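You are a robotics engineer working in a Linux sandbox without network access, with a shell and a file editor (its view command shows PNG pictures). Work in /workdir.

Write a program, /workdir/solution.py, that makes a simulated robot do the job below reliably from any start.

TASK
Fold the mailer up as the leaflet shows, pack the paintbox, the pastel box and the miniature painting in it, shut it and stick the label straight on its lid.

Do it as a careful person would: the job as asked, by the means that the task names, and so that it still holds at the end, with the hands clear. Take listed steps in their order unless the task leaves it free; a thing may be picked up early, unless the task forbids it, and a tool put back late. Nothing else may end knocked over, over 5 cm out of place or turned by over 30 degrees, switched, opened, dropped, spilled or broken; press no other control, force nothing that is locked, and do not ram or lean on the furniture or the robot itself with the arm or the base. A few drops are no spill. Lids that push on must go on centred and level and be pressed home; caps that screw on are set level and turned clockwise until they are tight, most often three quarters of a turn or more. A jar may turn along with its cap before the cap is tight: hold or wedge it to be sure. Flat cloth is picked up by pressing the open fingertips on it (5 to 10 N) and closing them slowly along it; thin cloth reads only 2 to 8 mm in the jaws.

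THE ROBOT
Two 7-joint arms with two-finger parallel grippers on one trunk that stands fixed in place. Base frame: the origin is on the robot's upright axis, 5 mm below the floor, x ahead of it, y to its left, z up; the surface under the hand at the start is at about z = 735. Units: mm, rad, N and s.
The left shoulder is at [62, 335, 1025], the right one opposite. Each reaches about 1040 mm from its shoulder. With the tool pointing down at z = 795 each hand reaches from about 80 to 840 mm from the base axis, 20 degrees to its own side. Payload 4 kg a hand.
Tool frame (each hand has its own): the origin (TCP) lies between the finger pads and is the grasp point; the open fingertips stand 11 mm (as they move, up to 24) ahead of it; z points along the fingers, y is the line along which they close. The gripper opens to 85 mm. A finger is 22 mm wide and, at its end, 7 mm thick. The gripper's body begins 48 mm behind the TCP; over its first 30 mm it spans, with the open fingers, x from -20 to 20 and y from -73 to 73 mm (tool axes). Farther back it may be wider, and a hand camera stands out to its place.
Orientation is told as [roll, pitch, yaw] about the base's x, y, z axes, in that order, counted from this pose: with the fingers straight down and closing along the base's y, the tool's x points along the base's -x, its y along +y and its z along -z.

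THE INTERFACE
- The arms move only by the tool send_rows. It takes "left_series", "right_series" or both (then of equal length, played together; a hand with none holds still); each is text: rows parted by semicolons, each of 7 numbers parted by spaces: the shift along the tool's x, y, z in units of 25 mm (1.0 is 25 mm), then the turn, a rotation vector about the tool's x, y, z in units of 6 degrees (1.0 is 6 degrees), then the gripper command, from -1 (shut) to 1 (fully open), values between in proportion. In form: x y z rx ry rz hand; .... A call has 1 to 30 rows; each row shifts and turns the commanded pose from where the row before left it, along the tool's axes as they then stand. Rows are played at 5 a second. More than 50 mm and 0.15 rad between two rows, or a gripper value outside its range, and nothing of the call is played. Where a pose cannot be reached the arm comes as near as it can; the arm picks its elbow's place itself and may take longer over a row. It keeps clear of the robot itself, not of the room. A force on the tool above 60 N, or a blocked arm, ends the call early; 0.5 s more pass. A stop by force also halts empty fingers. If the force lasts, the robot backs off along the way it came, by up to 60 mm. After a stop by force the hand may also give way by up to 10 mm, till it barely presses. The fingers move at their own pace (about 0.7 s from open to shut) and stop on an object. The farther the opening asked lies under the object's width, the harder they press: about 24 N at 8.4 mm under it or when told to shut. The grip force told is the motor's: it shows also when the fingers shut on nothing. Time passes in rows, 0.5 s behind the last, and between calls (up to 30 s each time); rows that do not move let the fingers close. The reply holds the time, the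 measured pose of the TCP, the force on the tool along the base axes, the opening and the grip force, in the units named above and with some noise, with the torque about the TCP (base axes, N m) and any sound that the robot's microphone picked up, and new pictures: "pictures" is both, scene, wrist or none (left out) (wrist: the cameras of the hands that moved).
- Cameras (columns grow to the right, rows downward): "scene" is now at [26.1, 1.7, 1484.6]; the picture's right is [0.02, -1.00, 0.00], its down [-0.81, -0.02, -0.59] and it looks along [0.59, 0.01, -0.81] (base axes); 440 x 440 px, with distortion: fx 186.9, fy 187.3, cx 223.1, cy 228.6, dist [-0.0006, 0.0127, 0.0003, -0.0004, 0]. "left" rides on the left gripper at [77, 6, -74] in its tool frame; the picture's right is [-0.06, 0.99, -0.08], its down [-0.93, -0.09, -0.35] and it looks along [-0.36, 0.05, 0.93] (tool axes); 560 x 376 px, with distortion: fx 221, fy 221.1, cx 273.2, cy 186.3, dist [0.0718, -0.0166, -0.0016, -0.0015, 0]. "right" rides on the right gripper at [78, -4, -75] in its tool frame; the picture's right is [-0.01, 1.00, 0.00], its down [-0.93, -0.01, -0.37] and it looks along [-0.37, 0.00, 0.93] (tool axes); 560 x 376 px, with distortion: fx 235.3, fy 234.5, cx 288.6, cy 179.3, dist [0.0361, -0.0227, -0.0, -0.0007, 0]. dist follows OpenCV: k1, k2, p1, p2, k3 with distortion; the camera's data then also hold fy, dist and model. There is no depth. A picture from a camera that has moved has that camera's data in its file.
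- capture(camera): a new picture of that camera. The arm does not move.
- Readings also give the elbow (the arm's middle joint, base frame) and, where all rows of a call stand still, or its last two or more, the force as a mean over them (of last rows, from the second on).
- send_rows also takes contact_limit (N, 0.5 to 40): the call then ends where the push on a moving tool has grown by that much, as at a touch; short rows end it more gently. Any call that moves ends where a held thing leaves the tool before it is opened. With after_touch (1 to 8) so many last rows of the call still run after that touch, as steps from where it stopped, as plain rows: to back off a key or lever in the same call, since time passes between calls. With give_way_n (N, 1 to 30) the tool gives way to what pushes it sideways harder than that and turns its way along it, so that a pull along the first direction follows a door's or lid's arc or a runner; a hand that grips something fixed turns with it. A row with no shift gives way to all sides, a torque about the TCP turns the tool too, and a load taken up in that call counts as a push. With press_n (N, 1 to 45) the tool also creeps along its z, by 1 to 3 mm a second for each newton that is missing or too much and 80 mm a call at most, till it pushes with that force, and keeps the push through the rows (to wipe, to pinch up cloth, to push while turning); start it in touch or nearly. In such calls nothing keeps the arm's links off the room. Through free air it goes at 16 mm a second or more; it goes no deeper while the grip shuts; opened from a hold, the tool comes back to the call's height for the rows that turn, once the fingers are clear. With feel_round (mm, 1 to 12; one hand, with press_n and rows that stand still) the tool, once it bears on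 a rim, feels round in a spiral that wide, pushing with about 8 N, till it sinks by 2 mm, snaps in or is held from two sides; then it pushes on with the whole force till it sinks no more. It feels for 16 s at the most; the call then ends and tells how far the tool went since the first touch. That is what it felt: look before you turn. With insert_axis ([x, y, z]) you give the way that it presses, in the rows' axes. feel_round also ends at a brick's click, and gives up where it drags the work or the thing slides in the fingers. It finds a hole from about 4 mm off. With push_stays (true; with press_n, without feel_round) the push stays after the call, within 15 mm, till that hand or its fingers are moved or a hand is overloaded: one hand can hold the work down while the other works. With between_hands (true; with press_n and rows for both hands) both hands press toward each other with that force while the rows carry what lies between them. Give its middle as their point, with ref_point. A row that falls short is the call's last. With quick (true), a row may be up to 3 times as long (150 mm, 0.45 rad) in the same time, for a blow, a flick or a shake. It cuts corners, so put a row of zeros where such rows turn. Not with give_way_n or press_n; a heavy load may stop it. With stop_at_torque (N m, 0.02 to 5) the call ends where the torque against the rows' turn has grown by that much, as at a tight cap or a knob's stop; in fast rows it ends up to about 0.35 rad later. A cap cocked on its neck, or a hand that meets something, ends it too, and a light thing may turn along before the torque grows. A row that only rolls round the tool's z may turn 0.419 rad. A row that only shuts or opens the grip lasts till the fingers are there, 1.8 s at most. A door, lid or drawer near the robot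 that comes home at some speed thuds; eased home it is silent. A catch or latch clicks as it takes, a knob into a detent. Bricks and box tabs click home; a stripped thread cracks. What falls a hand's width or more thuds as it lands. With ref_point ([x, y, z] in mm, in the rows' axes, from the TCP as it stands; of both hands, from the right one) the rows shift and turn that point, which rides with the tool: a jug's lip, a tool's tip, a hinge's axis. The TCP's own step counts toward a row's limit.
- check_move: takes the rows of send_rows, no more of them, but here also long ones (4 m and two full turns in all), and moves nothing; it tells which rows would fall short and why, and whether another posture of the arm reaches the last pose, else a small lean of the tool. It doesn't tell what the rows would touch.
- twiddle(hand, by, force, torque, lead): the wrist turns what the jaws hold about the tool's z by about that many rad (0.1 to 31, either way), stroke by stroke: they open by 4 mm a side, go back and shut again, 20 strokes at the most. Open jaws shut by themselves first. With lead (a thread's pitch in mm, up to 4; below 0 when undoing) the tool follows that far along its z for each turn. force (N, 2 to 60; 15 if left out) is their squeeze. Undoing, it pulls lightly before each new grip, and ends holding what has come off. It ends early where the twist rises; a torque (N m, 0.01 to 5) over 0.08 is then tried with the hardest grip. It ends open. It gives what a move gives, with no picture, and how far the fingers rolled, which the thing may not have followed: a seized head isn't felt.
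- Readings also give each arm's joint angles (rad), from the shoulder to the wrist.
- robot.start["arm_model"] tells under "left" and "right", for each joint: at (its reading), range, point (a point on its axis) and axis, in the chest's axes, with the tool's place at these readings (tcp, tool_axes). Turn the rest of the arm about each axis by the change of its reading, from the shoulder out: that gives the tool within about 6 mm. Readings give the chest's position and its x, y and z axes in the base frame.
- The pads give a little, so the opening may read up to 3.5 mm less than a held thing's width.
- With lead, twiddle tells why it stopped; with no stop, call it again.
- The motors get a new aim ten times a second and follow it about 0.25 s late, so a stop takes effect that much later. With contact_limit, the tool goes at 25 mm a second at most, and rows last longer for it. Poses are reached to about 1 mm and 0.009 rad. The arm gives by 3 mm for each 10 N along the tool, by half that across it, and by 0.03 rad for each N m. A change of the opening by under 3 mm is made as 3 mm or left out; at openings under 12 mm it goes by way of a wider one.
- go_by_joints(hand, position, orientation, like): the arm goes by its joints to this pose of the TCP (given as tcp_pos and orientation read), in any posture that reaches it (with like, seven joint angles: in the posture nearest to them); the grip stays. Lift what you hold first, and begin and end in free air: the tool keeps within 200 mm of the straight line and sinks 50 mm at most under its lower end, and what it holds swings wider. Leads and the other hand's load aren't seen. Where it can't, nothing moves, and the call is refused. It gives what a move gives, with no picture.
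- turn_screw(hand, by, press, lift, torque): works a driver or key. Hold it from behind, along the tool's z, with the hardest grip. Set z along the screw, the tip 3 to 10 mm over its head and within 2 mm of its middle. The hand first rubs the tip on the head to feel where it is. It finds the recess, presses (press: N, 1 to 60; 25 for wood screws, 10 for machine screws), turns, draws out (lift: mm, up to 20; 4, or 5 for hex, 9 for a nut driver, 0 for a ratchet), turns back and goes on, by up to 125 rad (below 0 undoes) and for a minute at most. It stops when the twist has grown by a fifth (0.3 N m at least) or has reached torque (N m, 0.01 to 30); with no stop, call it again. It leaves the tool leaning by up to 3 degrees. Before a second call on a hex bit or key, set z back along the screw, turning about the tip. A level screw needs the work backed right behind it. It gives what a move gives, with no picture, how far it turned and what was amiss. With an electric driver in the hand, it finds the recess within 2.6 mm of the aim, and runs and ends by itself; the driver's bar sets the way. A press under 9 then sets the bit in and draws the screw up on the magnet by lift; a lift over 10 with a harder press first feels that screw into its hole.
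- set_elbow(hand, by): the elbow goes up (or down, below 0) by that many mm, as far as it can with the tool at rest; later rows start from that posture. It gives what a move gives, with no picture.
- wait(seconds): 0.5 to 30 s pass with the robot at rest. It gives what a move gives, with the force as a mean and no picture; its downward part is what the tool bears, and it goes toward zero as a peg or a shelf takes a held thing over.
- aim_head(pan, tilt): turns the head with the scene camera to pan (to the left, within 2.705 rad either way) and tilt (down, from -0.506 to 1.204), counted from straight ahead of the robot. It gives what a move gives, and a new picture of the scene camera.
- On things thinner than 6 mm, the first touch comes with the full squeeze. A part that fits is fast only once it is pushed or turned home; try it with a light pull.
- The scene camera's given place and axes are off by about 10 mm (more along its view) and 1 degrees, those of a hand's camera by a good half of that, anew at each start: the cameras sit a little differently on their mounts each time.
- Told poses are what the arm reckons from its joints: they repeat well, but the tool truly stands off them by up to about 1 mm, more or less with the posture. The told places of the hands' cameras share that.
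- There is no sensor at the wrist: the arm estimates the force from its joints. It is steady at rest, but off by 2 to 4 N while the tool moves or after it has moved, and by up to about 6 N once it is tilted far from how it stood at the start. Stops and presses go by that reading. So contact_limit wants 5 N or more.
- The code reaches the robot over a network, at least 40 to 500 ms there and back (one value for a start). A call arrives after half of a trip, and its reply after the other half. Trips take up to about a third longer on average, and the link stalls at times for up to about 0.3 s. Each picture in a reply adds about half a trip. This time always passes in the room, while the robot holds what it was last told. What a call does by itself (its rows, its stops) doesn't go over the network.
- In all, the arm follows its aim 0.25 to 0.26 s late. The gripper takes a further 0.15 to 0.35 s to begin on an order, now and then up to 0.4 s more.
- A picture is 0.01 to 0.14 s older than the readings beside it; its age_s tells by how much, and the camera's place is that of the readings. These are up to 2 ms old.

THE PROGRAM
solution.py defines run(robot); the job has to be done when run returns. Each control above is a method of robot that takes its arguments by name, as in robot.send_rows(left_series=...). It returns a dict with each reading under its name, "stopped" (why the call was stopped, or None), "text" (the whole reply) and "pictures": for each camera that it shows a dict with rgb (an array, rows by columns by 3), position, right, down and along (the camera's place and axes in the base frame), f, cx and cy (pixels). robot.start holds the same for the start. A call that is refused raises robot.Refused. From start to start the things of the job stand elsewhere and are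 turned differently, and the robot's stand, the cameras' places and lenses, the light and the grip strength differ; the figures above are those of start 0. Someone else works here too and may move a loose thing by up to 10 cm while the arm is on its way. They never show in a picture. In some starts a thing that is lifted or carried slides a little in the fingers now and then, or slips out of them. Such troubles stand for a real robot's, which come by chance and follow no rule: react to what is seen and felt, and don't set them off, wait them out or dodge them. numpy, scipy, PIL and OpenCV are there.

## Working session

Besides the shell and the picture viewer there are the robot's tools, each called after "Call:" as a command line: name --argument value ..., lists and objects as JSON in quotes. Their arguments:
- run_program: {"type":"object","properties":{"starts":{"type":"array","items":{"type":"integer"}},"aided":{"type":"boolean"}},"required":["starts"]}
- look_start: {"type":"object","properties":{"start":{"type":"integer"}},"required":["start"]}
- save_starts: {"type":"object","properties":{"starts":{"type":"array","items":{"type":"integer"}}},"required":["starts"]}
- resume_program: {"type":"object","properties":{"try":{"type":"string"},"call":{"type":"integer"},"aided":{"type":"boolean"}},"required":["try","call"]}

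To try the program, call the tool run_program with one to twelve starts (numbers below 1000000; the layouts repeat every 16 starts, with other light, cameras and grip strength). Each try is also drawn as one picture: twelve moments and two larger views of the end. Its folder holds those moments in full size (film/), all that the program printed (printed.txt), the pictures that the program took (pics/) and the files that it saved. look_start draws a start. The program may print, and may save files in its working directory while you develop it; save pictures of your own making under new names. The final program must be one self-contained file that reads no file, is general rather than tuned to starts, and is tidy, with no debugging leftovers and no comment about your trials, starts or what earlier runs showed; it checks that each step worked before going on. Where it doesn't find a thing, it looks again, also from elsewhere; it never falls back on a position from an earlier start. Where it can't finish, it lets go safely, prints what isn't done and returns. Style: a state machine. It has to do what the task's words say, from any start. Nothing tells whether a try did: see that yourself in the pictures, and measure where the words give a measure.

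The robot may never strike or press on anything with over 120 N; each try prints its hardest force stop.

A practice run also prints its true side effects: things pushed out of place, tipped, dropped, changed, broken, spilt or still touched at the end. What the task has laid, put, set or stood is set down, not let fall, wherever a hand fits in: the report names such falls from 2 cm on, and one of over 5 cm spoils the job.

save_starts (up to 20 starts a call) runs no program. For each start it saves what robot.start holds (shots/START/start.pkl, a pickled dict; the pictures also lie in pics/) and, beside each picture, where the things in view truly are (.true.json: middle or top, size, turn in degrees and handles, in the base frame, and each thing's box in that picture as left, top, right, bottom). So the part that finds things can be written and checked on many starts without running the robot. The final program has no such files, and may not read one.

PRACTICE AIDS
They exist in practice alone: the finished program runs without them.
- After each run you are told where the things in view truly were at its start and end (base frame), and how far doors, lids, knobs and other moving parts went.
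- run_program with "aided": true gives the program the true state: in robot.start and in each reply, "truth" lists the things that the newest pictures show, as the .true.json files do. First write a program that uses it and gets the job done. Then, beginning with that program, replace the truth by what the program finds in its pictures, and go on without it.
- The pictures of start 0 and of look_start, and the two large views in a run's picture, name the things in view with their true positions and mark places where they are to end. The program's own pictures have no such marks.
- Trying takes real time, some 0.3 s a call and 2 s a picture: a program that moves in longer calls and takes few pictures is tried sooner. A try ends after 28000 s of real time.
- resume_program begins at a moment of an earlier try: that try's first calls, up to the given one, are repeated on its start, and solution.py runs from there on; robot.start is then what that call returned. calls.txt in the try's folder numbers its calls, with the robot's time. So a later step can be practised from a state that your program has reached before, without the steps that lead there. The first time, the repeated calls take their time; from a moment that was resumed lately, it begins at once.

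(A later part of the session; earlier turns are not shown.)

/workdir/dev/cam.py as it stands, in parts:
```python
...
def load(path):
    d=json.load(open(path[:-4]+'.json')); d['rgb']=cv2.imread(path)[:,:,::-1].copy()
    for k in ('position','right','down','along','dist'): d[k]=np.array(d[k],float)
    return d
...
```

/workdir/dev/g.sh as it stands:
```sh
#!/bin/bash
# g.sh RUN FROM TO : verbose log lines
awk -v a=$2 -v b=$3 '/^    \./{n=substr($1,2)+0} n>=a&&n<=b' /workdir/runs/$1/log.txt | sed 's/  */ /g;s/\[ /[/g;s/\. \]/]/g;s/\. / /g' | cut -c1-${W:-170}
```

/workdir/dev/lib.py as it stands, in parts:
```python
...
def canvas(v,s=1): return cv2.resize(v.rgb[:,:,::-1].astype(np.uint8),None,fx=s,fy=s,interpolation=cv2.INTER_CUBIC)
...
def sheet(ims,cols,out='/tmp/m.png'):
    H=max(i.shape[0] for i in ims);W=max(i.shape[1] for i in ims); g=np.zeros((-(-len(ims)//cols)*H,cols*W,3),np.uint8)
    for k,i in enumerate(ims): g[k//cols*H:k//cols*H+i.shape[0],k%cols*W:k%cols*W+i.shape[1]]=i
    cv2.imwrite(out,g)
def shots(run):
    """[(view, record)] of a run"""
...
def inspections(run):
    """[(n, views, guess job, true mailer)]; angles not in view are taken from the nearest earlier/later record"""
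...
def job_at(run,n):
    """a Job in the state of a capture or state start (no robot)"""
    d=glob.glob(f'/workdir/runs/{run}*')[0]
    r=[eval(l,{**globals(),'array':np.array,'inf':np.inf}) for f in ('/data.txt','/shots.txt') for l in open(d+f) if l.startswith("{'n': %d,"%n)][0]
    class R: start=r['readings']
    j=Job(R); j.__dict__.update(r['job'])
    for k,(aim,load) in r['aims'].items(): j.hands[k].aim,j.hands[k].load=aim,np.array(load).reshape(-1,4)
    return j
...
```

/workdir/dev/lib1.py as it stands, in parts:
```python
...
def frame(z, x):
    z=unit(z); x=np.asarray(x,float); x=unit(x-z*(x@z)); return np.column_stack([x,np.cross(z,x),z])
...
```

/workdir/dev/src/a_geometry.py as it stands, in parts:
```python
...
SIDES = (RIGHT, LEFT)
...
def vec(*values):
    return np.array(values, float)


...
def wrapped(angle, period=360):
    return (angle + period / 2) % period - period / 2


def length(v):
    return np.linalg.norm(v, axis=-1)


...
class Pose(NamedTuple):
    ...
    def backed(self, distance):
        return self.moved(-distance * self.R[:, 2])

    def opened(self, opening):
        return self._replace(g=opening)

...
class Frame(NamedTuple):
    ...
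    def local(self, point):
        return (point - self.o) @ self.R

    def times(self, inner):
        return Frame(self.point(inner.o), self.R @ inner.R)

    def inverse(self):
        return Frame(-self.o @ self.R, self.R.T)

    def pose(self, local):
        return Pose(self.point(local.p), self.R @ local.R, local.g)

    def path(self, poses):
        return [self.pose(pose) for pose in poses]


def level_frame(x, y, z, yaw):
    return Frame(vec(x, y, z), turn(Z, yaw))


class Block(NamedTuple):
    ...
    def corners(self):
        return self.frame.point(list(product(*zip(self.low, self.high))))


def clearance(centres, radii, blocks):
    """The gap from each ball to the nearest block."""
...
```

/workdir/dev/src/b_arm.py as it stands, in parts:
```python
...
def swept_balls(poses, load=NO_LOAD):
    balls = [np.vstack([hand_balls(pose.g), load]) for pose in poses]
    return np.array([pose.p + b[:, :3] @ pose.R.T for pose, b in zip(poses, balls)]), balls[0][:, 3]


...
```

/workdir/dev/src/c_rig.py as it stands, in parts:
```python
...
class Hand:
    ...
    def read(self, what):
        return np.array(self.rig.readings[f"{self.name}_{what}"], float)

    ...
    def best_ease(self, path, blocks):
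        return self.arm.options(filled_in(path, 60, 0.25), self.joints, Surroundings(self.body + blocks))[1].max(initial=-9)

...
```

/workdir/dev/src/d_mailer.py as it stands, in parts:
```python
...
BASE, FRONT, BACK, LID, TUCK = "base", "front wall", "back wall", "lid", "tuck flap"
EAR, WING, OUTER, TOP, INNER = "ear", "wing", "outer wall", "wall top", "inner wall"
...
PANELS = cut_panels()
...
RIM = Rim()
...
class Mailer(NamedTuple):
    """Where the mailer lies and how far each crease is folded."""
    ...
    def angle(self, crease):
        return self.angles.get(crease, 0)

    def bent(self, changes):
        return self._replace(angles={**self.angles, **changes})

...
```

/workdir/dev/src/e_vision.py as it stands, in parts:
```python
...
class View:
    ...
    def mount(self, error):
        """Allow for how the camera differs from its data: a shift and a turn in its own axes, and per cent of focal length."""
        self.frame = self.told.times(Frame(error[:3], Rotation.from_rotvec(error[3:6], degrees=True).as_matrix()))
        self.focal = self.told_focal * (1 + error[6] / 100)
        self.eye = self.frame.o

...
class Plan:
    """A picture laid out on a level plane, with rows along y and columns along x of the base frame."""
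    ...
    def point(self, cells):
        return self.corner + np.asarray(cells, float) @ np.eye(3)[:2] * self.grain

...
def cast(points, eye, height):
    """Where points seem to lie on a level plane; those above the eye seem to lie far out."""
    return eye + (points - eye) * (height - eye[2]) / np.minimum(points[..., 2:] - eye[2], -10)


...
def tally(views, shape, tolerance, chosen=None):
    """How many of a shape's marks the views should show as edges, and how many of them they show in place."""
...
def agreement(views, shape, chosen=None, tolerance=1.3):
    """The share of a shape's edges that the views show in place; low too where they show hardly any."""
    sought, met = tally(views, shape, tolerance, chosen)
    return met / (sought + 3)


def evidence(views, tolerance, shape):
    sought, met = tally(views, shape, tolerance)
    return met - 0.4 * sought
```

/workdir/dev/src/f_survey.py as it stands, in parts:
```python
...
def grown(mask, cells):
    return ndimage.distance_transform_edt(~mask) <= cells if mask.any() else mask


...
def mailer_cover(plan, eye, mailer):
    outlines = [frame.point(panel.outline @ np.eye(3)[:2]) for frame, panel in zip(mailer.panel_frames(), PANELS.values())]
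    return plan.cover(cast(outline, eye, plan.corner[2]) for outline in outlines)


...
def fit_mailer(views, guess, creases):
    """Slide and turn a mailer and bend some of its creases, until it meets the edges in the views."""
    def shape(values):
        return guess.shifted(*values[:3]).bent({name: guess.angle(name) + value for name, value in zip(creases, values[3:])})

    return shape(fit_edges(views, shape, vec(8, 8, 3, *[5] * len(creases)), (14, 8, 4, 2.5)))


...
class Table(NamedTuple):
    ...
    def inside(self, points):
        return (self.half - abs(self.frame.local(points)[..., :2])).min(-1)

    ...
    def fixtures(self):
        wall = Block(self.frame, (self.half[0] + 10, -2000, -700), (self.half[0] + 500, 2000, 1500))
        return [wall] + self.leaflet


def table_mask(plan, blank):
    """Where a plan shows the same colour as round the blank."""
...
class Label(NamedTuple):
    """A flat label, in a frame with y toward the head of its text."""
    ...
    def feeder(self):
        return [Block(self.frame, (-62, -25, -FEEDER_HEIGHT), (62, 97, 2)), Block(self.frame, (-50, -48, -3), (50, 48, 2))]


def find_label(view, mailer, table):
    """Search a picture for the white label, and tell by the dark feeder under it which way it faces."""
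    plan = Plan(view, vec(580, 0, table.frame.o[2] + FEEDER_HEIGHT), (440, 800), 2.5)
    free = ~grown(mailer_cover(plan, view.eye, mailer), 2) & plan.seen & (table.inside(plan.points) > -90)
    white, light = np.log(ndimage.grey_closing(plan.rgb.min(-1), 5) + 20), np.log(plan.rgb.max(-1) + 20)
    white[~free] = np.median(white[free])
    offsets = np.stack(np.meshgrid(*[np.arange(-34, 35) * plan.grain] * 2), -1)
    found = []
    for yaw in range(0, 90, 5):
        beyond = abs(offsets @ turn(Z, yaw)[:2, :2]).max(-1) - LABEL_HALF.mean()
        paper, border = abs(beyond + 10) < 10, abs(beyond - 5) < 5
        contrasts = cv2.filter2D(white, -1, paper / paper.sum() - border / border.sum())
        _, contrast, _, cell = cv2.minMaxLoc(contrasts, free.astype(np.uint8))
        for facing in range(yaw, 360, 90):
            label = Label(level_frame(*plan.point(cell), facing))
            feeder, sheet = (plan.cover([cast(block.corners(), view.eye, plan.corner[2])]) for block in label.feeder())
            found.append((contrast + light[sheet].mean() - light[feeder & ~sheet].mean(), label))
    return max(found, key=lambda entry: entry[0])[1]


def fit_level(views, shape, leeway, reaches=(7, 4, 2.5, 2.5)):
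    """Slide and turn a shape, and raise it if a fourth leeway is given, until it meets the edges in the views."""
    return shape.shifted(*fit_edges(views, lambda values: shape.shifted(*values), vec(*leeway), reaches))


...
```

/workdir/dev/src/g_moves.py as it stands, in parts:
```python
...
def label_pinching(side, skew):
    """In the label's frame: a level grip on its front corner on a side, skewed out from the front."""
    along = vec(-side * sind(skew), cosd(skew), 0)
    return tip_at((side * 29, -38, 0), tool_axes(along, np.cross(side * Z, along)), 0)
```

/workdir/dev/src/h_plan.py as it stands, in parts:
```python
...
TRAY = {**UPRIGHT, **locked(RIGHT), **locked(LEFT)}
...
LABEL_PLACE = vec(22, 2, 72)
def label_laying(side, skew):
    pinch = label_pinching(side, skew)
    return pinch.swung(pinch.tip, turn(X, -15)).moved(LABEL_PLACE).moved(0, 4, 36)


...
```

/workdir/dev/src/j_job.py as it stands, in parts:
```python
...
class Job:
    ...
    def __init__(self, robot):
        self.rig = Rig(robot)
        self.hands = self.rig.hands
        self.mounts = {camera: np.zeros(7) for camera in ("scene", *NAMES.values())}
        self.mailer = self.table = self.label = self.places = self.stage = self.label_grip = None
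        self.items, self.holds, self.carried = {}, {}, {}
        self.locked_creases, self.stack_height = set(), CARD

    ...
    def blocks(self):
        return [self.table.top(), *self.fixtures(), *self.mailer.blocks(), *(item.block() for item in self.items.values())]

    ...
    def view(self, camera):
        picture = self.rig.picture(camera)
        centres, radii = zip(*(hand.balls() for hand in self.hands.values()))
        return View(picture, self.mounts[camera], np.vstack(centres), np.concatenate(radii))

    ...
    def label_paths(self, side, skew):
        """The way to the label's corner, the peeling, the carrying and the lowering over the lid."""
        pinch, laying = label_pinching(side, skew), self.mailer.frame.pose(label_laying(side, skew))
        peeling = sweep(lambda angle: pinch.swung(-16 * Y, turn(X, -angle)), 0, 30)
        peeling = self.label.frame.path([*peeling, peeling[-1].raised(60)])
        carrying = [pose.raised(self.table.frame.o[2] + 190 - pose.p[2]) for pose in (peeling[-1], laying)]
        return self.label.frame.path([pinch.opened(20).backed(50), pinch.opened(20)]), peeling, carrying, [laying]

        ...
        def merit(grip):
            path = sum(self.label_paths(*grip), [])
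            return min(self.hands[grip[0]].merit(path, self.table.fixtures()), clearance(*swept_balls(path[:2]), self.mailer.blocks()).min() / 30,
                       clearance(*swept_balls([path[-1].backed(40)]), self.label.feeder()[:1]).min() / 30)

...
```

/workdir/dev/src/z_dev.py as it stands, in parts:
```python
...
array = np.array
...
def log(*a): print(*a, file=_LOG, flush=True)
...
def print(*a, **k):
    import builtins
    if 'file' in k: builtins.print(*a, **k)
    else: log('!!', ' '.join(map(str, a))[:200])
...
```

```bash
cd /workdir && cat > /tmp/t7.py <<'E'
exec(open('/workdir/dev/lib.py').read())
S=shots('066_start91'); ims=[canvas([v for v,r in S if r['camera']=='scene'][1],2)[300:676,320:]]
ims+=[canvas(v) for v,r in S if r['n'] in (916,)]
for run in ('066_start93','066_start87'):
    S=shots(run); a=[int(l.split('#')[1].split()[0]) for l in open(f'/workdir/runs/{run}/log.txt') if l.startswith('== LAY')][0]
    ims+=[canvas(v) for v,r in S if r['n']==a]+[canvas(S[-1][0])]
sheet(ims,2)
E
python3 /tmp/t7.py; grep -n "label_laying" -A12 dev/src/g_moves.py dev/src/h_plan.py | head -60
```

```text
dev/src/h_plan.py:15:def label_laying(side, skew):
dev/src/h_plan.py-16-    pinch = label_pinching(side, skew)
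dev/src/h_plan.py-17-    return pinch.swung(pinch.tip, turn(X, -15)).moved(LABEL_PLACE).moved(0, 4, 36)
dev/src/h_plan.py-18-
dev/src/h_plan.py-19-
dev/src/h_plan.py-20-def label_dabbing(side, x, y):
dev/src/h_plan.py-21-    return tip_at(LABEL_PLACE + (x, y, 0), inward_tool(side, 15), 0).resting(LABEL_PLACE[2])
dev/src/h_plan.py-22-
dev/src/h_plan.py-23-
dev/src/h_plan.py-24-def wall_work(side):
dev/src/h_plan.py-25-    """The hands and paths by which the hand on a side creases the front and back walls."""
dev/src/h_plan.py-26-    back = [tuck_walk(side).hover] + tuck_walk(side).path[::3]
dev/src/h_plan.py-27-    back += sweep(partial(back_raising, side), 10, 130, 30) + [back_creasing(side, 149)]
--
dev/src/h_plan.py:45:    work = [(side, shutting), (side, sweep(partial(tuck_gripping, side, TRAY), 0, 90, 45)), (RIGHT, [label_laying(RIGHT, 60)])]
dev/src/h_plan.py-46-    for hand in SIDES:
dev/src/h_plan.py-47-        holding = light_hold(hand)
dev/src/h_plan.py-48-        work += [(hand, [holding.backed(70), holding]), (hand, overfolding(partial(wing_folding, hand, TRAY), 0, 162, 55))]
dev/src/h_plan.py-49-    return work
dev/src/h_plan.py-50-
dev/src/h_plan.py-51-
dev/src/h_plan.py-52-class Stage(NamedTuple):
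dev/src/h_plan.py-53-    """A part of the folding that is done at one place: its work, the sides that may lead it, the folds made before it,
dev/src/h_plan.py-54-    and the points that need the table under them."""
dev/src/h_plan.py-55-    work: Callable
dev/src/h_plan.py-56-    sides: tuple
dev/src/h_plan.py-57-    folds: dict
```

View /tmp/m.png

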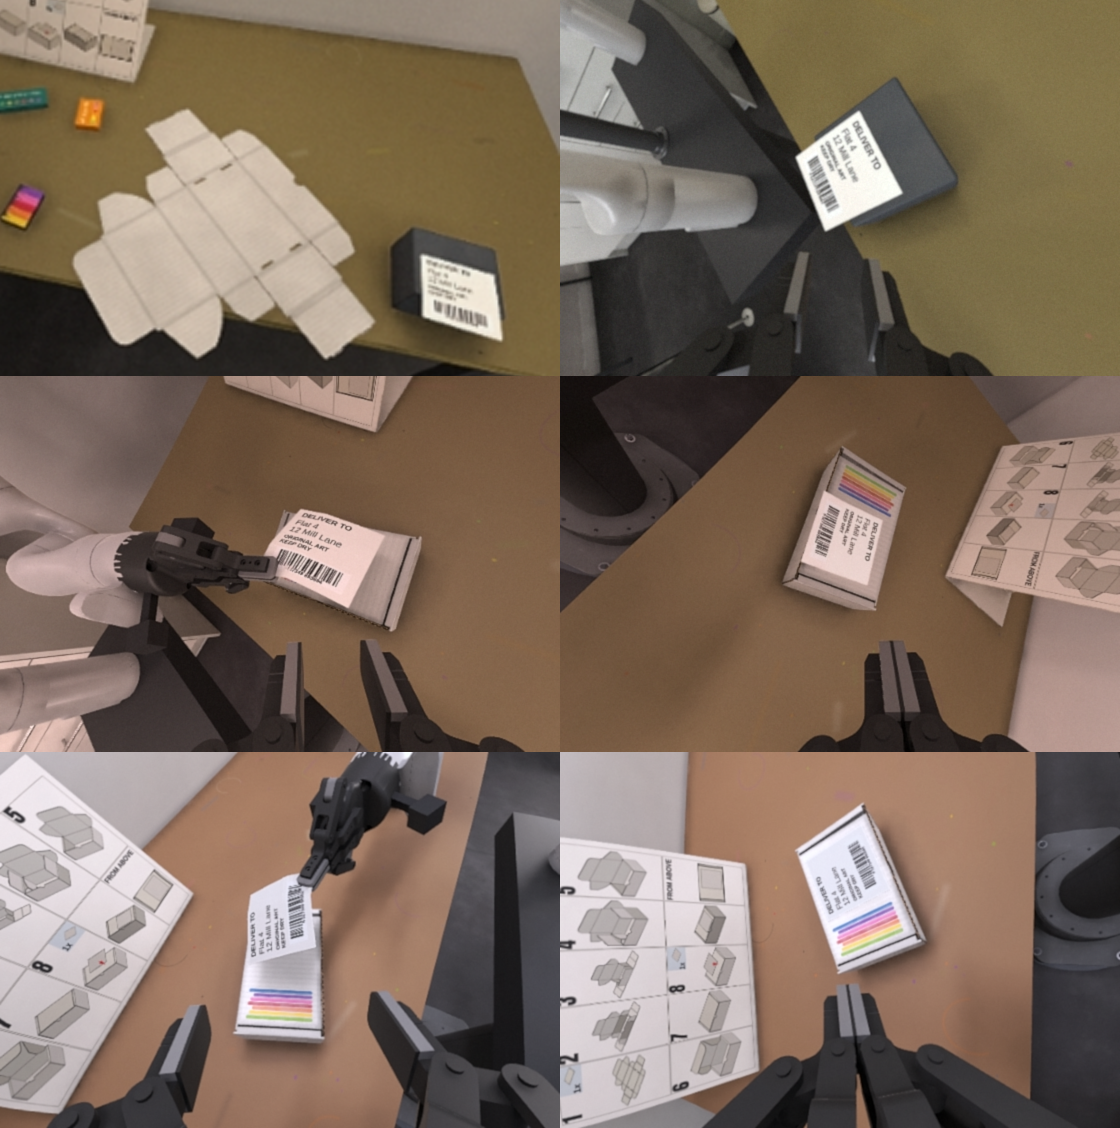

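```bash
cd /workdir && cat > /tmp/t8.py <<'E'
exec(open('/workdir/dev/lib.py').read())
L=[]
for run in sorted(glob.glob('/workdir/runs/066_*')):
    run=run.split('/')[-1]
    a=[int(l.split('#')[1].split()[0]) for l in open(f'/workdir/runs/{run}/log.txt') if l.startswith('== LAY')]
    if not a: continue
    S=shots(run); k=[r['n'] for v,r in S].index(a[0]); v,r=S[k]; j=r['job']; side,skew=j['label_grip']; h=r['rig'].hands[side]
    p=label_pinching(side,skew); F=Frame(h.pose.p,h.pose.R).times(Frame(p.p,p.R).inverse()); T=r['truth']['label']; T0=S[k-2][1]['truth']['label']; T2=S[-1][1]['truth']['label']
    print(run[9:],side,skew,'meas',j['label'].frame.local(vec(*T0['centre'])),'%.1f'%wrapped(T0['yaw']-j['label'].frame.yaw),'hand',F.local(vec(*T['centre'])),'%.1f'%wrapped(T['yaw']-F.yaw),T['tilt'],'end',j['mailer'].frame.local(vec(*T2['centre'])),'%.1f'%wrapped(T2['yaw']-j['mailer'].frame.yaw),T['size'],'g%.1f'%h.pose.g)
    L.append((run,S[k-1][0],v,F,j,[S[-2][0],S[-1][0]],T2))
pickle.dump(L,open('/tmp/L.pkl','wb'))
E
python3 /tmp/t8.py; a=$(grep "== LAY" runs/066_start93/log.txt | sed 's/.*#//;s/ .*//'); dev/g.sh 066_start93 $((a-12)) $((a+14));  a=$(grep "== LAY" runs/066_start96/log.txt | sed 's/.*#//;s/ .*//'); dev/g.sh 066_start96 $((a)) $((a+14))
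```

```text
100 1 60 meas [-0.2  0.2 -0.8] -0.2 hand [  0.3  -2.4 -12.2] 5.1 35 end [21.9 -2.9 71.7] 0.2 [100.0, 95.0, 0.0] g0.4
101 1 75 meas [ 0.  -0.2 -1.4] 0.4 hand [  1.4  -3.7 -11.9] 5.1 35 end [22.9 -5.6 71.2] 0.2 [100.0, 95.0, 0.0] g0.4
102 -1 75 meas [-1.  -0.3 -0. ] 0.6 hand [ -1.6  -5.1 -12.3] -4.0 35 end [ 28.8 -10.4 113.4] -3.9 [100.0, 95.0, 0.0] g0.5
87 1 60 meas [-1.  -0.2 -1.7] -0.1 hand [  1.9  -4.4 -12.1] 5.8 35 end [23.1 -0.5 71.1] 1.8 [100.0, 95.0, 0.0] g0.3
88 1 60 meas [-0.4  0.2 -1.3] -0.0 hand [  0.2  -1.5 -12.1] 5.9 34 end [23.7 -1.3 71.5] -0.2 [100.0, 95.0, 0.0] g0.3
90 1 45 meas [ 0.3  0.8 -2.6] 0.3 hand [  1.5  -1.6 -12.8] 6.3 35 end [23.2 -1.6 71.2] 1.3 [100.0, 95.0, 0.0] g0.4
93 -1 75 meas [-0.3  0.4 -1.3] 0.2 hand [ -1.7  -2.  -13.2] -5.8 35 end [ 23.6 -13.5  71.5] 0.9 [100.0, 95.0, 0.0] g0.4
96 1 75 meas [-0.   0.2 -1.4] -0.2 hand [  0.8  -3.5 -11.9] 5.6 34 end [23.6 -5.9 71. ] -0.3 [100.0, 95.0, 0.0] g0.4
98 1 60 meas [ 0.4 -0.2 -1.4] 0.3 hand [  0.9  -2.2 -11.7] 5.5 35 end [22.8 -4.3 71.4] -0.5 [100.0, 95.0, 0.0] g0.3
99 1 60 meas [-0.4  0.4 -1.1] 0.1 hand [  0.2  -2.3 -12. ] 5.1 35 end [24.4 -2.1 71.1] 1.3 [100.0, 95.0, 0.0] g0.4
 .872 t1747 g peel:2281 l[331.8 146.4 469.4] F[0 2 1] g80.1 s0.79
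 .873 t1750 g peel:2281 l[355.9 -222.7 270.1] F[1 0 2] g80.1 s0.10
 .874 t1752 g peel:2281 l[361.1 -61.1 76] F[1 0 0] g80.1 s0.53
 .875 t1754 s peel:2281 l[370.3 -54.2 77.5] F[1 1 1] g19.6 s0.53
 .876 t1756 s peel:2283 l[408.4 -22.5 76.7] F[1 0 2] g19.6 s0.62
 .877 t1758 s peel:2284 l[409.3 -23.2 76.3] F[1 -1 1] g0.4 s0.62
 .878 t1765 s peel:2285 l[408.2 -21.3 116.3] F[0 0 0] g0.4 s0.68
 .879 t1769 s peel:2285 l[407.4 -22.3 147.5] F[0 0 0] g0.4 s0.74
 .880 t1774 s peel:2288 l[-5.8 -33.8 189.7] F[-2 0 1] g0.4 s0.07
 .882 t1778 s reach:1689 r[89.7 -64.7 270] F[0 2 -2] g27.5 s0.55
 .883 t1780 w look:1760
== LAY #884 t1780 cpu154
 .885 t1782 s lay:2295 l[-5.4 -34 143.8] F[-1 -1 2] g0.4 s0.12
 .886 t1784 s lay:2296 l[-2.9 -37.4 123.3] F[1 -1 37] g0.4 s0.13
== TACK #886 t1784 cpu154
 .887 t1787 s reach:1689 r[92.3 36 150.3] F[0 1 0] g0.0 s0.93
 .888 t1788 s follow:1697 r[51.8 34.9 94.9] F[1 0 -1] g0.0 s1.06
 .889 t1790 s follow:1697 r[50.7 35.4 77.8] F[-1 0 3] g0.0 s1.10
 .890 t1792 s dab:2314 r[50.8 35.7 76.6] F[-1 0 10] g0.0 s1.12
 .891 t1794 s tack:2305 l[-0.6 -36 125.1] F[4 0 39] g9.2 s0.13
 .892 t1796 s tack:2306 l[-17.2 -59.5 114.6] F[-1 1 1] g12.1 s0.10
 .893 t1797 s tack:2307 l[-41.6 -66 141.2] F[0 0 0] g12.1 s0.02
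 .894 t1800 g stand_aside:1713 l[-49.8 11 230.8] F[0 -1 0] g12.1 s0.10
 .895 t1803 g stand_aside:1713 l[-312.7 184.6 127.8] F[3 -1 1] g12.1 s0.29
 .896 t1806 g stand_aside:1713 l[-614.9 146.9 145.1] F[3 0 0] g12.1 s0.47
 .897 t1810 g stand_aside:1713 l[-680.4 -154.1 309.1] F[1 1 0] g12.1 s0.70
== SMOOTH #897 t1810 cpu154
 .898 t1811 s smooth:2319 r[52.3 33.6 92.7] F[0 2 -1] g0.0 s1.07
 .864 t1623 s lay:2295 r[51 -34.6 142] F[4 0 1] g0.4 s0.41
 .865 t1626 s lay:2296 r[51 -34.6 106.7] F[5 -2 2] g0.4 s0.46
== TACK #865 t1626 cpu150
 .866 t1630 g reach:1689 l[61.1 24.3 404] F[3 3 -2] g80.8 s0.62
 .867 t1635 g reach:1689 l[-348.5 111.2 178.3] F[2 2 -3] g80.8 s0.85
 .868 t1636 g reach:1689 l[-50.3 34.4 161.2] F[-1 5 -1] g80.8 s0.85
 .869 t1638 s reach:1689 l[-48.5 35.4 149.6] F[0 2 -2] g0.0 s0.86
 .870 t1639 s follow:1697 l[-7.5 35.7 94.3] F[-1 3 -4] g0.0 s0.87
 .871 t1640 s follow:1697 l[-6.7 35.1 76.9] F[-2 3 2] g0.0 s0.84
 .872 t1642 s dab:2314 l[-6.5 35 76.1] F[-1 3 9] g0.0 s0.84
 .873 t1644 s tack:2305 r[49.8 -33.5 107.8] F[4 -1 5] g11.6 s0.46
 .874 t1647 s tack:2306 r[62.5 -60.9 112.8] F[3 -1 2] g12.0 s0.38
 .875 t1648 s tack:2307 r[86.8 -67.1 138.9] F[2 -1 1] g12.0 s0.35
 .876 t1649 g stand_aside:1713 r[88.1 -121.6 237.5] F[2 0 1] g12.0 s0.10
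 .877 t1652 g stand_aside:1713 r[162.3 51.6 151.1] F[2 -3 2] g12.0 s0.33
```

```bash
cd /workdir && git status 2>/dev/null | head -1; grep -n "shows_in_mailer\|width + 9" dev/src/*.py; cat > /tmp/t9.py <<'E'
exec(open('/workdir/dev/lib.py').read())
m=Mailer(level_frame(0,0,0,0),{**TRAY,BACK:91,LID:90,TUCK:90,(WING,1):90,(WING,-1):90})
for side in SIDES:
    print(side,[(k,clearance(*swept_balls([label_laying(side,k),label_laying(side,k).opened(12)]),m.blocks()).min().round()) for k in (30,38,45,52,60,68,75)])
f=Label(level_frame(0,0,75,0))
print([(k,clearance(*swept_balls([f.frame.pose(label_pinching(1,k).opened(20))]),f.feeder()[:1]).min().round()) for k in (30,38,45,52,60,68,75)])
for run in ('066_start93','066_start102','066_start90','066_start96','066_start101'):
    a=[int(l.split('#')[1].split()[0]) for l in open(f'/workdir/runs/{run}/log.txt') if l.startswith('== LAY')][0]
    j=job_at(run,a); print(run,j.label.frame.o,round(j.label.frame.yaw))
    for g in product(SIDES,(45,52,60,75)):
        ps=j.label_paths(*g); path=sum(ps,[]); h=j.hands[g[0]]
        print('  ',g,'%.2f %.2f %.2f'%(h.merit(path,j.table.fixtures()),clearance(*swept_balls(path[:2]), j.mailer.blocks()).min() / 30,clearance(*swept_balls([path[-1].backed(40)]), j.label.feeder()[:1]).min() / 30),'| %.2f %.2f'%(h.best_ease(ps[0]+ps[1],[]),h.best_ease(ps[2][1:]+ps[3],[])))
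E
python3 /tmp/t9.py; cat dev/src/h_plan.py
```

```text
dev/src/f_survey.py:233:def shows_in_mailer(name, view, mailer):
dev/src/j_job.py:445:        require(hand.clasp(width + 9, width - 15), f"the fingers did not get hold of the {name}")
dev/src/j_job.py:489:                require(shows_in_mailer(name, self.inspect(self.free_side())[-1], self.mailer), f"the {name} is nowhere to be seen")
1 [(30, 18.0), (38, 15.0), (45, 12.0), (52, 8.0), (60, 3.0), (68, -1.0), (75, -1.0)]
-1 [(30, 18.0), (38, 15.0), (45, 12.0), (52, 7.0), (60, -0.0), (68, -7.0), (75, -16.0)]
[(30, 10.0), (38, 9.0), (45, 8.0), (52, 7.0), (60, 6.0), (68, 5.0), (75, 4.0)]
066_start93 [ 645.9 -337.5  804.3] -49
   (1, 45) -9.00 11.99 6.18 | -9.00 0.51
   (1, 52) -9.00 12.01 5.59 | -9.00 0.86
   (1, 60) -9.00 12.04 4.40 | -9.00 1.00
   (1, 75) -9.00 12.03 1.80 | -9.00 0.98
   (-1, 45) -0.64 7.23 12.85 | 0.31 -9.00
   (-1, 52) -0.63 6.57 12.93 | 0.34 -9.00
   (-1, 60) -0.44 5.76 12.99 | 0.37 -9.00
   (-1, 75) 0.25 4.08 13.02 | 0.47 0.25
066_start102 [ 311.8 -289.1  796. ] -117
   (1, 45) -9.00 12.83 1.36 | -1.33 0.94
   (1, 52) -9.00 12.86 1.07 | -0.97 0.96
   (1, 60) -1.31 12.89 0.71 | -0.56 0.95
   (1, 75) -0.51 12.95 1.66 | 0.12 0.93
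   (-1, 45) -0.89 6.44 11.98 | 0.10 -9.00
   (-1, 52) -0.66 5.05 12.70 | 0.40 -9.00
   (-1, 60) -0.29 3.35 13.50 | 0.53 -9.00
   (-1, 75) 0.51 0.56 14.26 | 0.67 0.64
066_start90 [ 701.1 -355.9  801.6] -75
   (1, 45) 0.47 12.41 7.98 | 0.54 0.48
   (1, 52) 0.44 12.44 7.32 | 0.43 0.83
   (1, 60) 0.25 12.48 6.62 | 0.25 1.00
   (1, 75) -9.00 12.54 4.19 | -9.00 0.97
   (-1, 45) -0.62 3.26 14.49 | 0.46 -9.00
   (-1, 52) -0.60 1.93 14.59 | 0.49 -9.00
   (-1, 60) -0.41 0.40 14.68 | 0.51 -9.00
   (-1, 75) 0.27 -1.77 14.78 | 0.56 0.28
066_start96 [ 510.8 -239.   811.4] -100
   (1, 45) -0.55 6.02 3.36 | -0.22 -9.00
   (1, 52) -0.17 6.05 2.71 | 0.17 -9.00
   (1, 60) 0.31 6.08 1.95 | 0.59 0.42
   (1, 75) 0.71 6.15 0.59 | 0.71 1.00
   (-1, 45) -0.86 -0.65 8.20 | 0.60 -9.00
   (-1, 52) -0.77 -0.77 8.30 | 0.67 -9.00
   (-1, 60) -0.49 -1.24 8.39 | 0.72 -9.00
   (-1, 75) 0.27 -1.80 8.50 | 0.78 0.27
066_start101 [ 305.2 -342.   813.4] -97
   (1, 45) -0.54 11.51 1.13 | 0.09 0.71
   (1, 52) -0.11 11.53 0.95 | 0.40 1.00
   (1, 60) 0.33 11.53 0.94 | 0.72 1.00
   (1, 75) 0.82 11.47 1.22 | 0.82 0.99
   (-1, 45) -0.12 8.67 8.88 | -0.04 -9.00
   (-1, 52) -0.15 8.14 9.59 | 0.27 -9.00
   (-1, 60) -0.08 7.54 10.39 | 0.34 -9.00
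   (-1, 75) 0.36 5.41 10.94 | 0.54 0.42
# ---------------------------------------------------------------- where on the table to work

def locked(side):
    return {(OUTER, side): 90, (TOP, side): 90, (INNER, side): 90, (EAR, side, FRONT): 90, (EAR, side, BACK): 90}


UPRIGHT = {FRONT: 89, BACK: 89}
TRAY = {**UPRIGHT, **locked(RIGHT), **locked(LEFT)}
TURNING_POINT = vec(0, 44, 0)
DRAGGING_SPOTS = np.array([(205, 0, 0), (118, 190, 0), (0, 265, 0), (-118, 190, 0), (-205, 0, 0), (-122, -90, 0), (0, -95, 0),
                           (122, -90, 0)])
LABEL_PLACE = vec(22, 2, 72)


def label_laying(side, skew):
    pinch = label_pinching(side, skew)
    return pinch.swung(pinch.tip, turn(X, -15)).moved(LABEL_PLACE).moved(0, 4, 36)


def label_dabbing(side, x, y):
    return tip_at(LABEL_PLACE + (x, y, 0), inward_tool(side, 15), 0).resting(LABEL_PLACE[2])


def wall_work(side):
    """The hands and paths by which the hand on a side creases the front and back walls."""
    back = [tuck_walk(side).hover] + tuck_walk(side).path[::3]
    back += sweep(partial(back_raising, side), 10, 130, 30) + [back_creasing(side, 149)]
    front = [front_walk(side).hover] + front_walk(side).path[::3] + [front_raising(28), front_raising(66)]
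    pins = [rocking_pin(-side, 6), rocking_pin(-side, -9)], [middle_pin(-side)], [flap_pin(-side)]
    return [(side, back), (side, front), (side, sweep(partial(front_creasing, side), 30, 149, 60))] + [(-side, pin) for pin in pins]


def side_work(side):
    rolling = [flap_walk(side).hover] + flap_walk(side).path[2::3] + sweep(partial(flap_raising, side), 8, 90, 20)
    rolling += sweep(partial(flap_rolling, side), 0, 166, 45) + [deep_hold(side), deep_hold(side).raised(-30)]
    ears = [(side, overfolding(partial(ear_folding, side, wall, 85), -10, 156, 40)) for wall in (BACK, FRONT)]
    walls = [(side, overfolding(partial(wall_squaring, side, wall), 75, 95, 40)) for wall in (BACK, FRONT) if side == RIGHT]
    steadying = base_pin(LEFT) if side == RIGHT else deep_hold(RIGHT)
    return [(side, rolling), *ears, *walls, (-side, [steadying, steadying.raised(-20)])]


def lid_work(side):
    shutting = [lid_clasping(side, {**TRAY, LID: lid, TUCK: tuck}) for lid, tuck in ((0, 52), (0, 110), (20, 110), (63, 110))]
    shutting = [shutting[0].moved(side * 30, 0, 60), *shutting, *(lid_pushing(side, {**TRAY, LID: lid}, 5, 80) for lid in (65, 89))]
    work = [(side, shutting), (side, sweep(partial(tuck_gripping, side, TRAY), 0, 90, 45)), (RIGHT, [label_laying(RIGHT, 60)])]
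    for hand in SIDES:
        holding = light_hold(hand)
        work += [(hand, [holding.backed(70), holding]), (hand, overfolding(partial(wing_folding, hand, TRAY), 0, 162, 55))]
    return work


class Stage(NamedTuple):
    """A part of the folding that is done at one place: its work, the sides that may lead it, the folds made before it,
    and the points that need the table under them."""
    work: Callable
    sides: tuple
    folds: dict
    supported: list


WALLS, RIGHT_SIDE, LEFT_SIDE, CLOSING = range(4)
STAGES = [Stage(wall_work, SIDES, {}, list(product((-80, 80), (-100, 280), [0])) + [(-170, 0, 0), (170, 0, 0)]),
          Stage(side_work, (RIGHT,), UPRIGHT, list(product((-100, 230), (-60, 60), [0]))),
          Stage(side_work, (LEFT,), {**UPRIGHT, **locked(RIGHT)}, list(product((-230, 100), (-60, 60), [0]))),
          Stage(lid_work, SIDES, TRAY, list(product((-100, 100), (-80, 80), [0])))]


class Place(NamedTuple):
    """How well a place suits a stage, the mailer's frame there, and the side whose hand leads."""
    merit: float
    frame: Frame
    side: int


def low_balls(work, height):
    """The parts of the hands that pass below a height during some work."""
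    centres, radii = swept_balls([pose for _, path in work for pose in path])
    is_low = centres[..., 2] - radii < height
    return centres[is_low], np.broadcast_to(radii, is_low.shape)[is_low]


def choose_place(stage, near, hands, table, obstacles):
    """The place at which both arms can best do a stage, with a liking for one near a point."""
    candidates, card = [], card_points(stage.folds)
    for side in stage.sides:
        work = stage.work(side)
        centres, radii = low_balls(work, 320)
        for x, y, yaw in product(range(430, 611, 20), range(-360, 361, 30), range(-130, -49, 8)):
            frame = level_frame(x, y, table.frame.o[2], yaw)
            gaps = [table.inside(frame.point(stage.supported)), clearance(frame.point(card), 0, obstacles),
                    clearance(frame.point(centres), radii, obstacles)]
            cost = length(frame.o - near) / 2000 + abs(x - 510) / 1500 + abs(y) / 3000 + abs(yaw + 90) / 300
            candidates.append((min(1, np.concatenate(gaps).min() / 35), cost, frame, side, work))
    best = Place(-0.3, None, 0)
    for room, cost, frame, side, work in sorted(candidates, key=lambda entry: entry[1] - entry[0])[:700]:
        for _ in work:
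            if room - cost > best.merit:
                room = min(room, hands[work[0][0]].best_ease(frame.path(work[0][1]), obstacles))
            if room - cost > best.merit:
                work.append(work.pop(0))
        if room - cost > best.merit:
            best = Place(room - cost, frame, side)
    if best.frame is None:
        raise Trouble("the table has no room to fold the mailer within reach")
    return best


def sliding_way(start, goal, stage, table, obstacles):
    """Close-set frames on which the mailer slides to where it has room to turn, turns, and slides on to a goal."""
    ends, swing = [frame.point(TURNING_POINT) for frame in (start, goal)], wrapped(goal.yaw - start.yaw)
    card = card_points(stage.folds) + Z * 20

    def way_through(via, stride):
        stops = [np.append(point, start.yaw + angle) for point, angle in ((ends[0], 0), (via, 0), (via, swing), (ends[1], swing))]
        states = [state for a, b in pairwise(stops) for state in np.linspace(a, b, int(length((b - a) * (1, 1, 0, 4)) / stride) + 2)]
        return [level_frame(*state[:3] - turn(Z, state[3]) @ TURNING_POINT, state[3]) for state in states]

    def cost(via):
        gaps = clearance(np.array([frame.point(card) for frame in way_through(via, 40)]), 0, obstacles).min(1)
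        lack = max(0, min(30, gaps[0], gaps[-1]) - gaps.min()) + max(0, 160 - table.inside(via))
        return length(via - ends).sum() + 20 * lack + 2 * np.maximum(0, 30 - gaps).sum()

    return way_through(min((ends[0] + (x, y, 0) for x, y in product(range(-150, 151, 25), repeat=2)), key=cost), 14)


def needed_floor(start, places, table, obstacles):
    """Points on the table over which the mailer will slide or the hands will pass low."""
    points = []
    for stage, place in zip(STAGES, places):
        card = card_points(stage.folds) * (1, 1, 0)
        points += [frame.point(card) for frame in sliding_way(start, place.frame, stage, table, obstacles)]
        points.append(place.frame.point(low_balls(stage.work(place.side), ITEM_HEIGHT + 25)[0] * (1, 1, 0)))
        start = place.frame
    return np.vstack(points)


def free_spot(item, floor, table, obstacles, shoulder):
    """The nearest place for an item that is off the needed floor, clear of other things and within easy reach."""
    spots = item.frame.o + np.array(list(product(range(-400, 401, 20), range(-500, 501, 20), [0])))
    size = length(item.half)
    lack = np.maximum.reduce([size + 45 - KDTree(floor).query(spots)[0], size + 15 - table.inside(spots),
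                              55 - clearance(spots, size, obstacles), abs(length((spots - shoulder)[:, :2]) - 470) - 180])
    return item.moved(spots[(length(spots - item.frame.o) + 20 * np.maximum(lack, 0)).argmin()] - item.frame.o)
```

```bash
cd /workdir && cat > /tmp/t10.py <<'E'
exec(open('/workdir/dev/lib.py').read())
SH={**TRAY,FRONT:90,BACK:91,LID:91,TUCK:88,(WING,1):91,(WING,-1):91}
lid=np.array([name==LID for name in PANELS])[RIM.panels]
def share(view,m):
    plan=Plan(view,m.frame.point(LABEL_PLACE),(70,70),1.5); g=plan.rgb[(abs(m.frame.local(plan.points)-LABEL_PLACE)[...,:2]<42).all(-1)].max(-1)
    return (g<0.7*np.percentile(g,75)).mean()
for run in sorted(glob.glob('/workdir/runs/066_*')):
    run=run.split('/')[-1]
    st=[(int(l.split('#')[1].split()[0]),l.split()[1]) for l in open(f'/workdir/runs/{run}/log.txt') if l.startswith('==')]
    a=min(n for n,s in st if s=='SHUT'); I=[x for x in inspections(run) if x[0]>a]
    n,views,j,m=I[1]; g=j['mailer']
    f=fit_mailer(views,g.bent(SH),[]); o=fit_mailer(views,g.bent({**SH,LID:54,TUCK:55}),[LID,TUCK])
    print(run[9:],'true',round(m.angle(LID)),'shut %.2f lid %.2f ev %.0f | ajar %.2f ev %.0f L%.0f'%(agreement(views,f),agreement(views,f,lid),evidence(views,1.3,f),agreement(views,o),evidence(views,1.3,o),o.angle(LID)),'print before %.2f %.2f after %.2f %.2f'%(*[share(v,f) for v in views],*[share(v,I[-1][2]['mailer']) for v in I[-1][1]]))
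for run,sc,v,F,j,last,T2 in pickle.load(open('/tmp/L.pkl','rb')): print(run[9:],tally([sc],j['label'],1.3),end=' ')
E
python3 /tmp/t10.py; echo; cat runs/066_*/log.txt | grep "dab:" | grep -o " g[0-9.]*" | sort | uniq -c;  cat runs/066_*/log.txt | grep "lay:\|peel:228[58]" | grep -o " g[0-9.]*" | sort | uniq -c
```

```text
100 true 91 shut 0.70 lid 0.79 ev 159 | ajar 0.51 ev 56 L76 print before 0.00 0.00 after 0.14 0.14
101 true 91 shut 0.80 lid 0.94 ev 211 | ajar 0.59 ev 95 L73 print before 0.00 0.00 after 0.11 0.11
102 true 54 shut 0.60 lid 0.93 ev 91 | ajar 0.87 ev 231 L55 print before 0.01 0.00 after 0.05 0.08
87 true 91 shut 0.73 lid 0.92 ev 169 | ajar 0.54 ev 69 L76 print before 0.00 0.00 after 0.13 0.12
88 true 91 shut 0.78 lid 0.90 ev 199 | ajar 0.56 ev 76 L64 print before 0.00 0.00 after 0.04 0.04
90 true 91 shut 0.82 lid 0.95 ev 219 | ajar 0.56 ev 81 L66 print before 0.00 0.00 after 0.11 0.11
91 true 91 shut 0.88 lid 0.96 ev 199 | ajar 0.60 ev 91 L66 print before 0.00 0.00 after 0.00 0.00
93 true 91 shut 0.82 lid 0.95 ev 219 | ajar 0.52 ev 58 L76 print before 0.00 0.00 after 0.11 0.10
94 true 54 shut 0.51 lid 0.93 ev 60 | ajar 0.85 ev 223 L55 print before 0.05 0.00 after 0.06 0.01
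96 true 91 shut 0.58 lid 0.95 ev 94 | ajar 0.57 ev 82 L55 print before 0.00 0.00 after 0.10 0.11
98 true 91 shut 0.87 lid 0.95 ev 217 | ajar 0.64 ev 117 L75 print before 0.00 0.00 after 0.01 0.04
99 true 91 shut 0.83 lid 0.95 ev 226 | ajar 0.64 ev 116 L74 print before 0.00 0.00 after 0.13 0.13
100 (38, 12) 101 (128, 5) 102 (128, 10) 87 (128, 23) 88 (25, 0) 90 (128, 15) 93 (128, 27) 96 (0, 0) 98 (76, 41) 99 (81, 20) 
     90  g0.0
     15  g0.3
     30  g0.4
      5  g0.5
```

```bash
cd /workdir && cat > /tmp/t11.py <<'E'
exec(open('/workdir/dev/lib.py').read())
import os
if not os.path.exists('/tmp/SC.pkl'):
    D=[]
    for run in sorted(glob.glob('/workdir/runs/06[1-9]_*')):
        run=run.split('/')[-1]
        try: S=shots(run)
        except Exception as e: continue
        J=[r['job'] for v,r in S if r['job']['places']]; sc=[(v,r) for v,r in S if r['camera']=='scene']
        T=[r['truth']['label'] for v,r in S[:12] if 'label' in r['truth']]
        if J and T and len(sc)>1 and sc[1][1]['n']<20:
            v=sc[1][0]; v.mount(np.r_[J[0]['mounts']['scene'],0][:7]); D.append((run,v,sc[2][1]['job']['mailer'],J[0]['table'],T[0]))
    pickle.dump(D,open('/tmp/SC.pkl','wb'))
D=pickle.load(open('/tmp/SC.pkl','rb')); print(len(D))
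src=open('/workdir/dev/src/f_survey.py').read(); src=src[src.index('def find_label'):src.index('def fit_level')].replace("return max(found, key=lambda entry: entry[0])[1]","return found")
new=src.replace("    offsets = np.stack","    is_on_table = table.inside(cast(plan.points, view.eye, table.frame.o[2])) > 0\n    light[~is_on_table] = np.median(light[is_on_table & free])\n    offsets = np.stack")
new2=src.replace("found.append((contrast + light[sheet].mean() - light[feeder & ~sheet].mean(), label))","found.append((contrast + light[sheet].mean() - light[feeder & ~sheet].mean() + min(0, table.inside(label.feeder()[0].corners()).min()) / 50, label))")
for s in (src,new,new2):
    exec(s); out=[]
    for run,v,m,tb,T in D:
        F=find_label(v,m,tb); ok=lambda l: abs(wrapped(l.frame.yaw-T['yaw']))<45 and length(l.frame.o-T['centre'])<30
        out.append((round(max(x for x,l in F if ok(l))-max(x for x,l in F if not ok(l)),2),run[9:]))
    print(sorted(out)[:8])
print(sorted(round(tb.inside(Label(level_frame(*T['centre'],T['yaw'])).feeder()[0].corners()).min()) for run,v,m,tb,T in D)[:8])
E
python3 /tmp/t11.py
```

```text
24
[(-0.02, '91'), (0.03, '82'), (0.05, '90'), (0.06, '99'), (0.07, '79'), (0.07, '83'), (0.07, '98'), (0.08, '93')]
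[(0.05, '90'), (0.06, '99'), (0.07, '79'), (0.07, '83'), (0.08, '93'), (0.09, '76'), (0.09, '91'), (0.1, '74')]
[(0.05, '90'), (0.06, '99'), (0.07, '79'), (0.07, '83'), (0.08, '93'), (0.09, '76'), (0.09, '91'), (0.1, '74')]
[41, 54, 56, 56, 58, 75, 77, 122]
```

```bash
cd /workdir && python3 - <<'E'
s=open('/tmp/t11.py').read()
a=s.index('new2='); b=s.index('for s in')
s=s[:a]+'''new2=src.replace("    offsets = np.stack","    light += table_mask(plan, mailer_cover(plan, view.eye, mailer)) | (table.inside(cast(plan.points, view.eye, table.frame.o[2])) < 0)\\n    offsets = np.stack")
new3=new2.replace("contrast + light[sheet].mean() - light[feeder & ~sheet].mean()","contrast + light[grown(feeder | sheet, 8) & ~feeder & ~sheet].mean() - light[feeder & ~sheet].mean()")
'''+s[b:].replace('(src,new,new2)','(new2,new3)')
open('/tmp/t11.py','w').write(s)
E
time python3 /tmp/t11.py; cat > /tmp/t12.py <<'E'
exec(open('/workdir/dev/lib.py').read())
def share(view,m,k):
    plan=Plan(view,m.frame.point(LABEL_PLACE),(32,32),1.5); g=plan.rgb.sum(-1)
    return (g<k*ndimage.grey_closing(g,7)).mean()
for run in sorted(glob.glob('/workdir/runs/066_*')):
    run=run.split('/')[-1]
    st=[(int(l.split('#')[1].split()[0]),l.split()[1]) for l in open(f'/workdir/runs/{run}/log.txt') if l.startswith('==')]
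    a=min(n for n,s in st if s=='SHUT'); I=[x for x in inspections(run) if x[0]>a]
    print(run[9:],*[np.array([100*share(v,x[3],k) for x in (I[1],I[-1]) for v in x[1]]).round() for k in (0.85,0.92)])
E
python3 /tmp/t12.py
```

```text
24
[(0.3, '72'), (0.35, '90'), (0.37, '88'), (0.38, '74'), (0.4, '93'), (0.4, '99'), (0.42, '83'), (0.43, '73')]
[(0.58, '90'), (0.61, '77'), (0.62, '72'), (0.62, '74'), (0.68, '93'), (0.69, '76'), (0.7, '100'), (0.72, '79')]
[41, 54, 56, 56, 58, 75, 77, 122]
100 [ 0.  0. 22. 23.] [ 0.  0. 32. 31.]
101 [ 0.  0. 16. 16.] [ 0.  0. 29. 29.]
102 [ 8.  0.  3. 11.] [12.  1.  6. 16.]
87 [ 0.  0. 23. 22.] [ 0.  0. 34. 32.]
88 [ 0.  0. 14. 12.] [ 0.  0. 23. 20.]
90 [ 0.  0. 21. 22.] [ 0.  0. 32. 32.]
91 [0. 0. 0. 0.] [0. 0. 0. 0.]
93 [ 0.  0. 27. 26.] [ 0.  0. 35. 34.]
94 [10.  0.  7.  0.] [14.  3. 12.  0.]
96 [ 0.  0. 17. 20.] [ 0.  0. 28. 30.]
98 [ 0.  0.  6. 13.] [ 0.  0. 15. 23.]
99 [ 0.  0. 24. 23.] [ 0.  0. 34. 32.]
real	0m27.141s
user	0m26.561s
sys	0m0.848s
```

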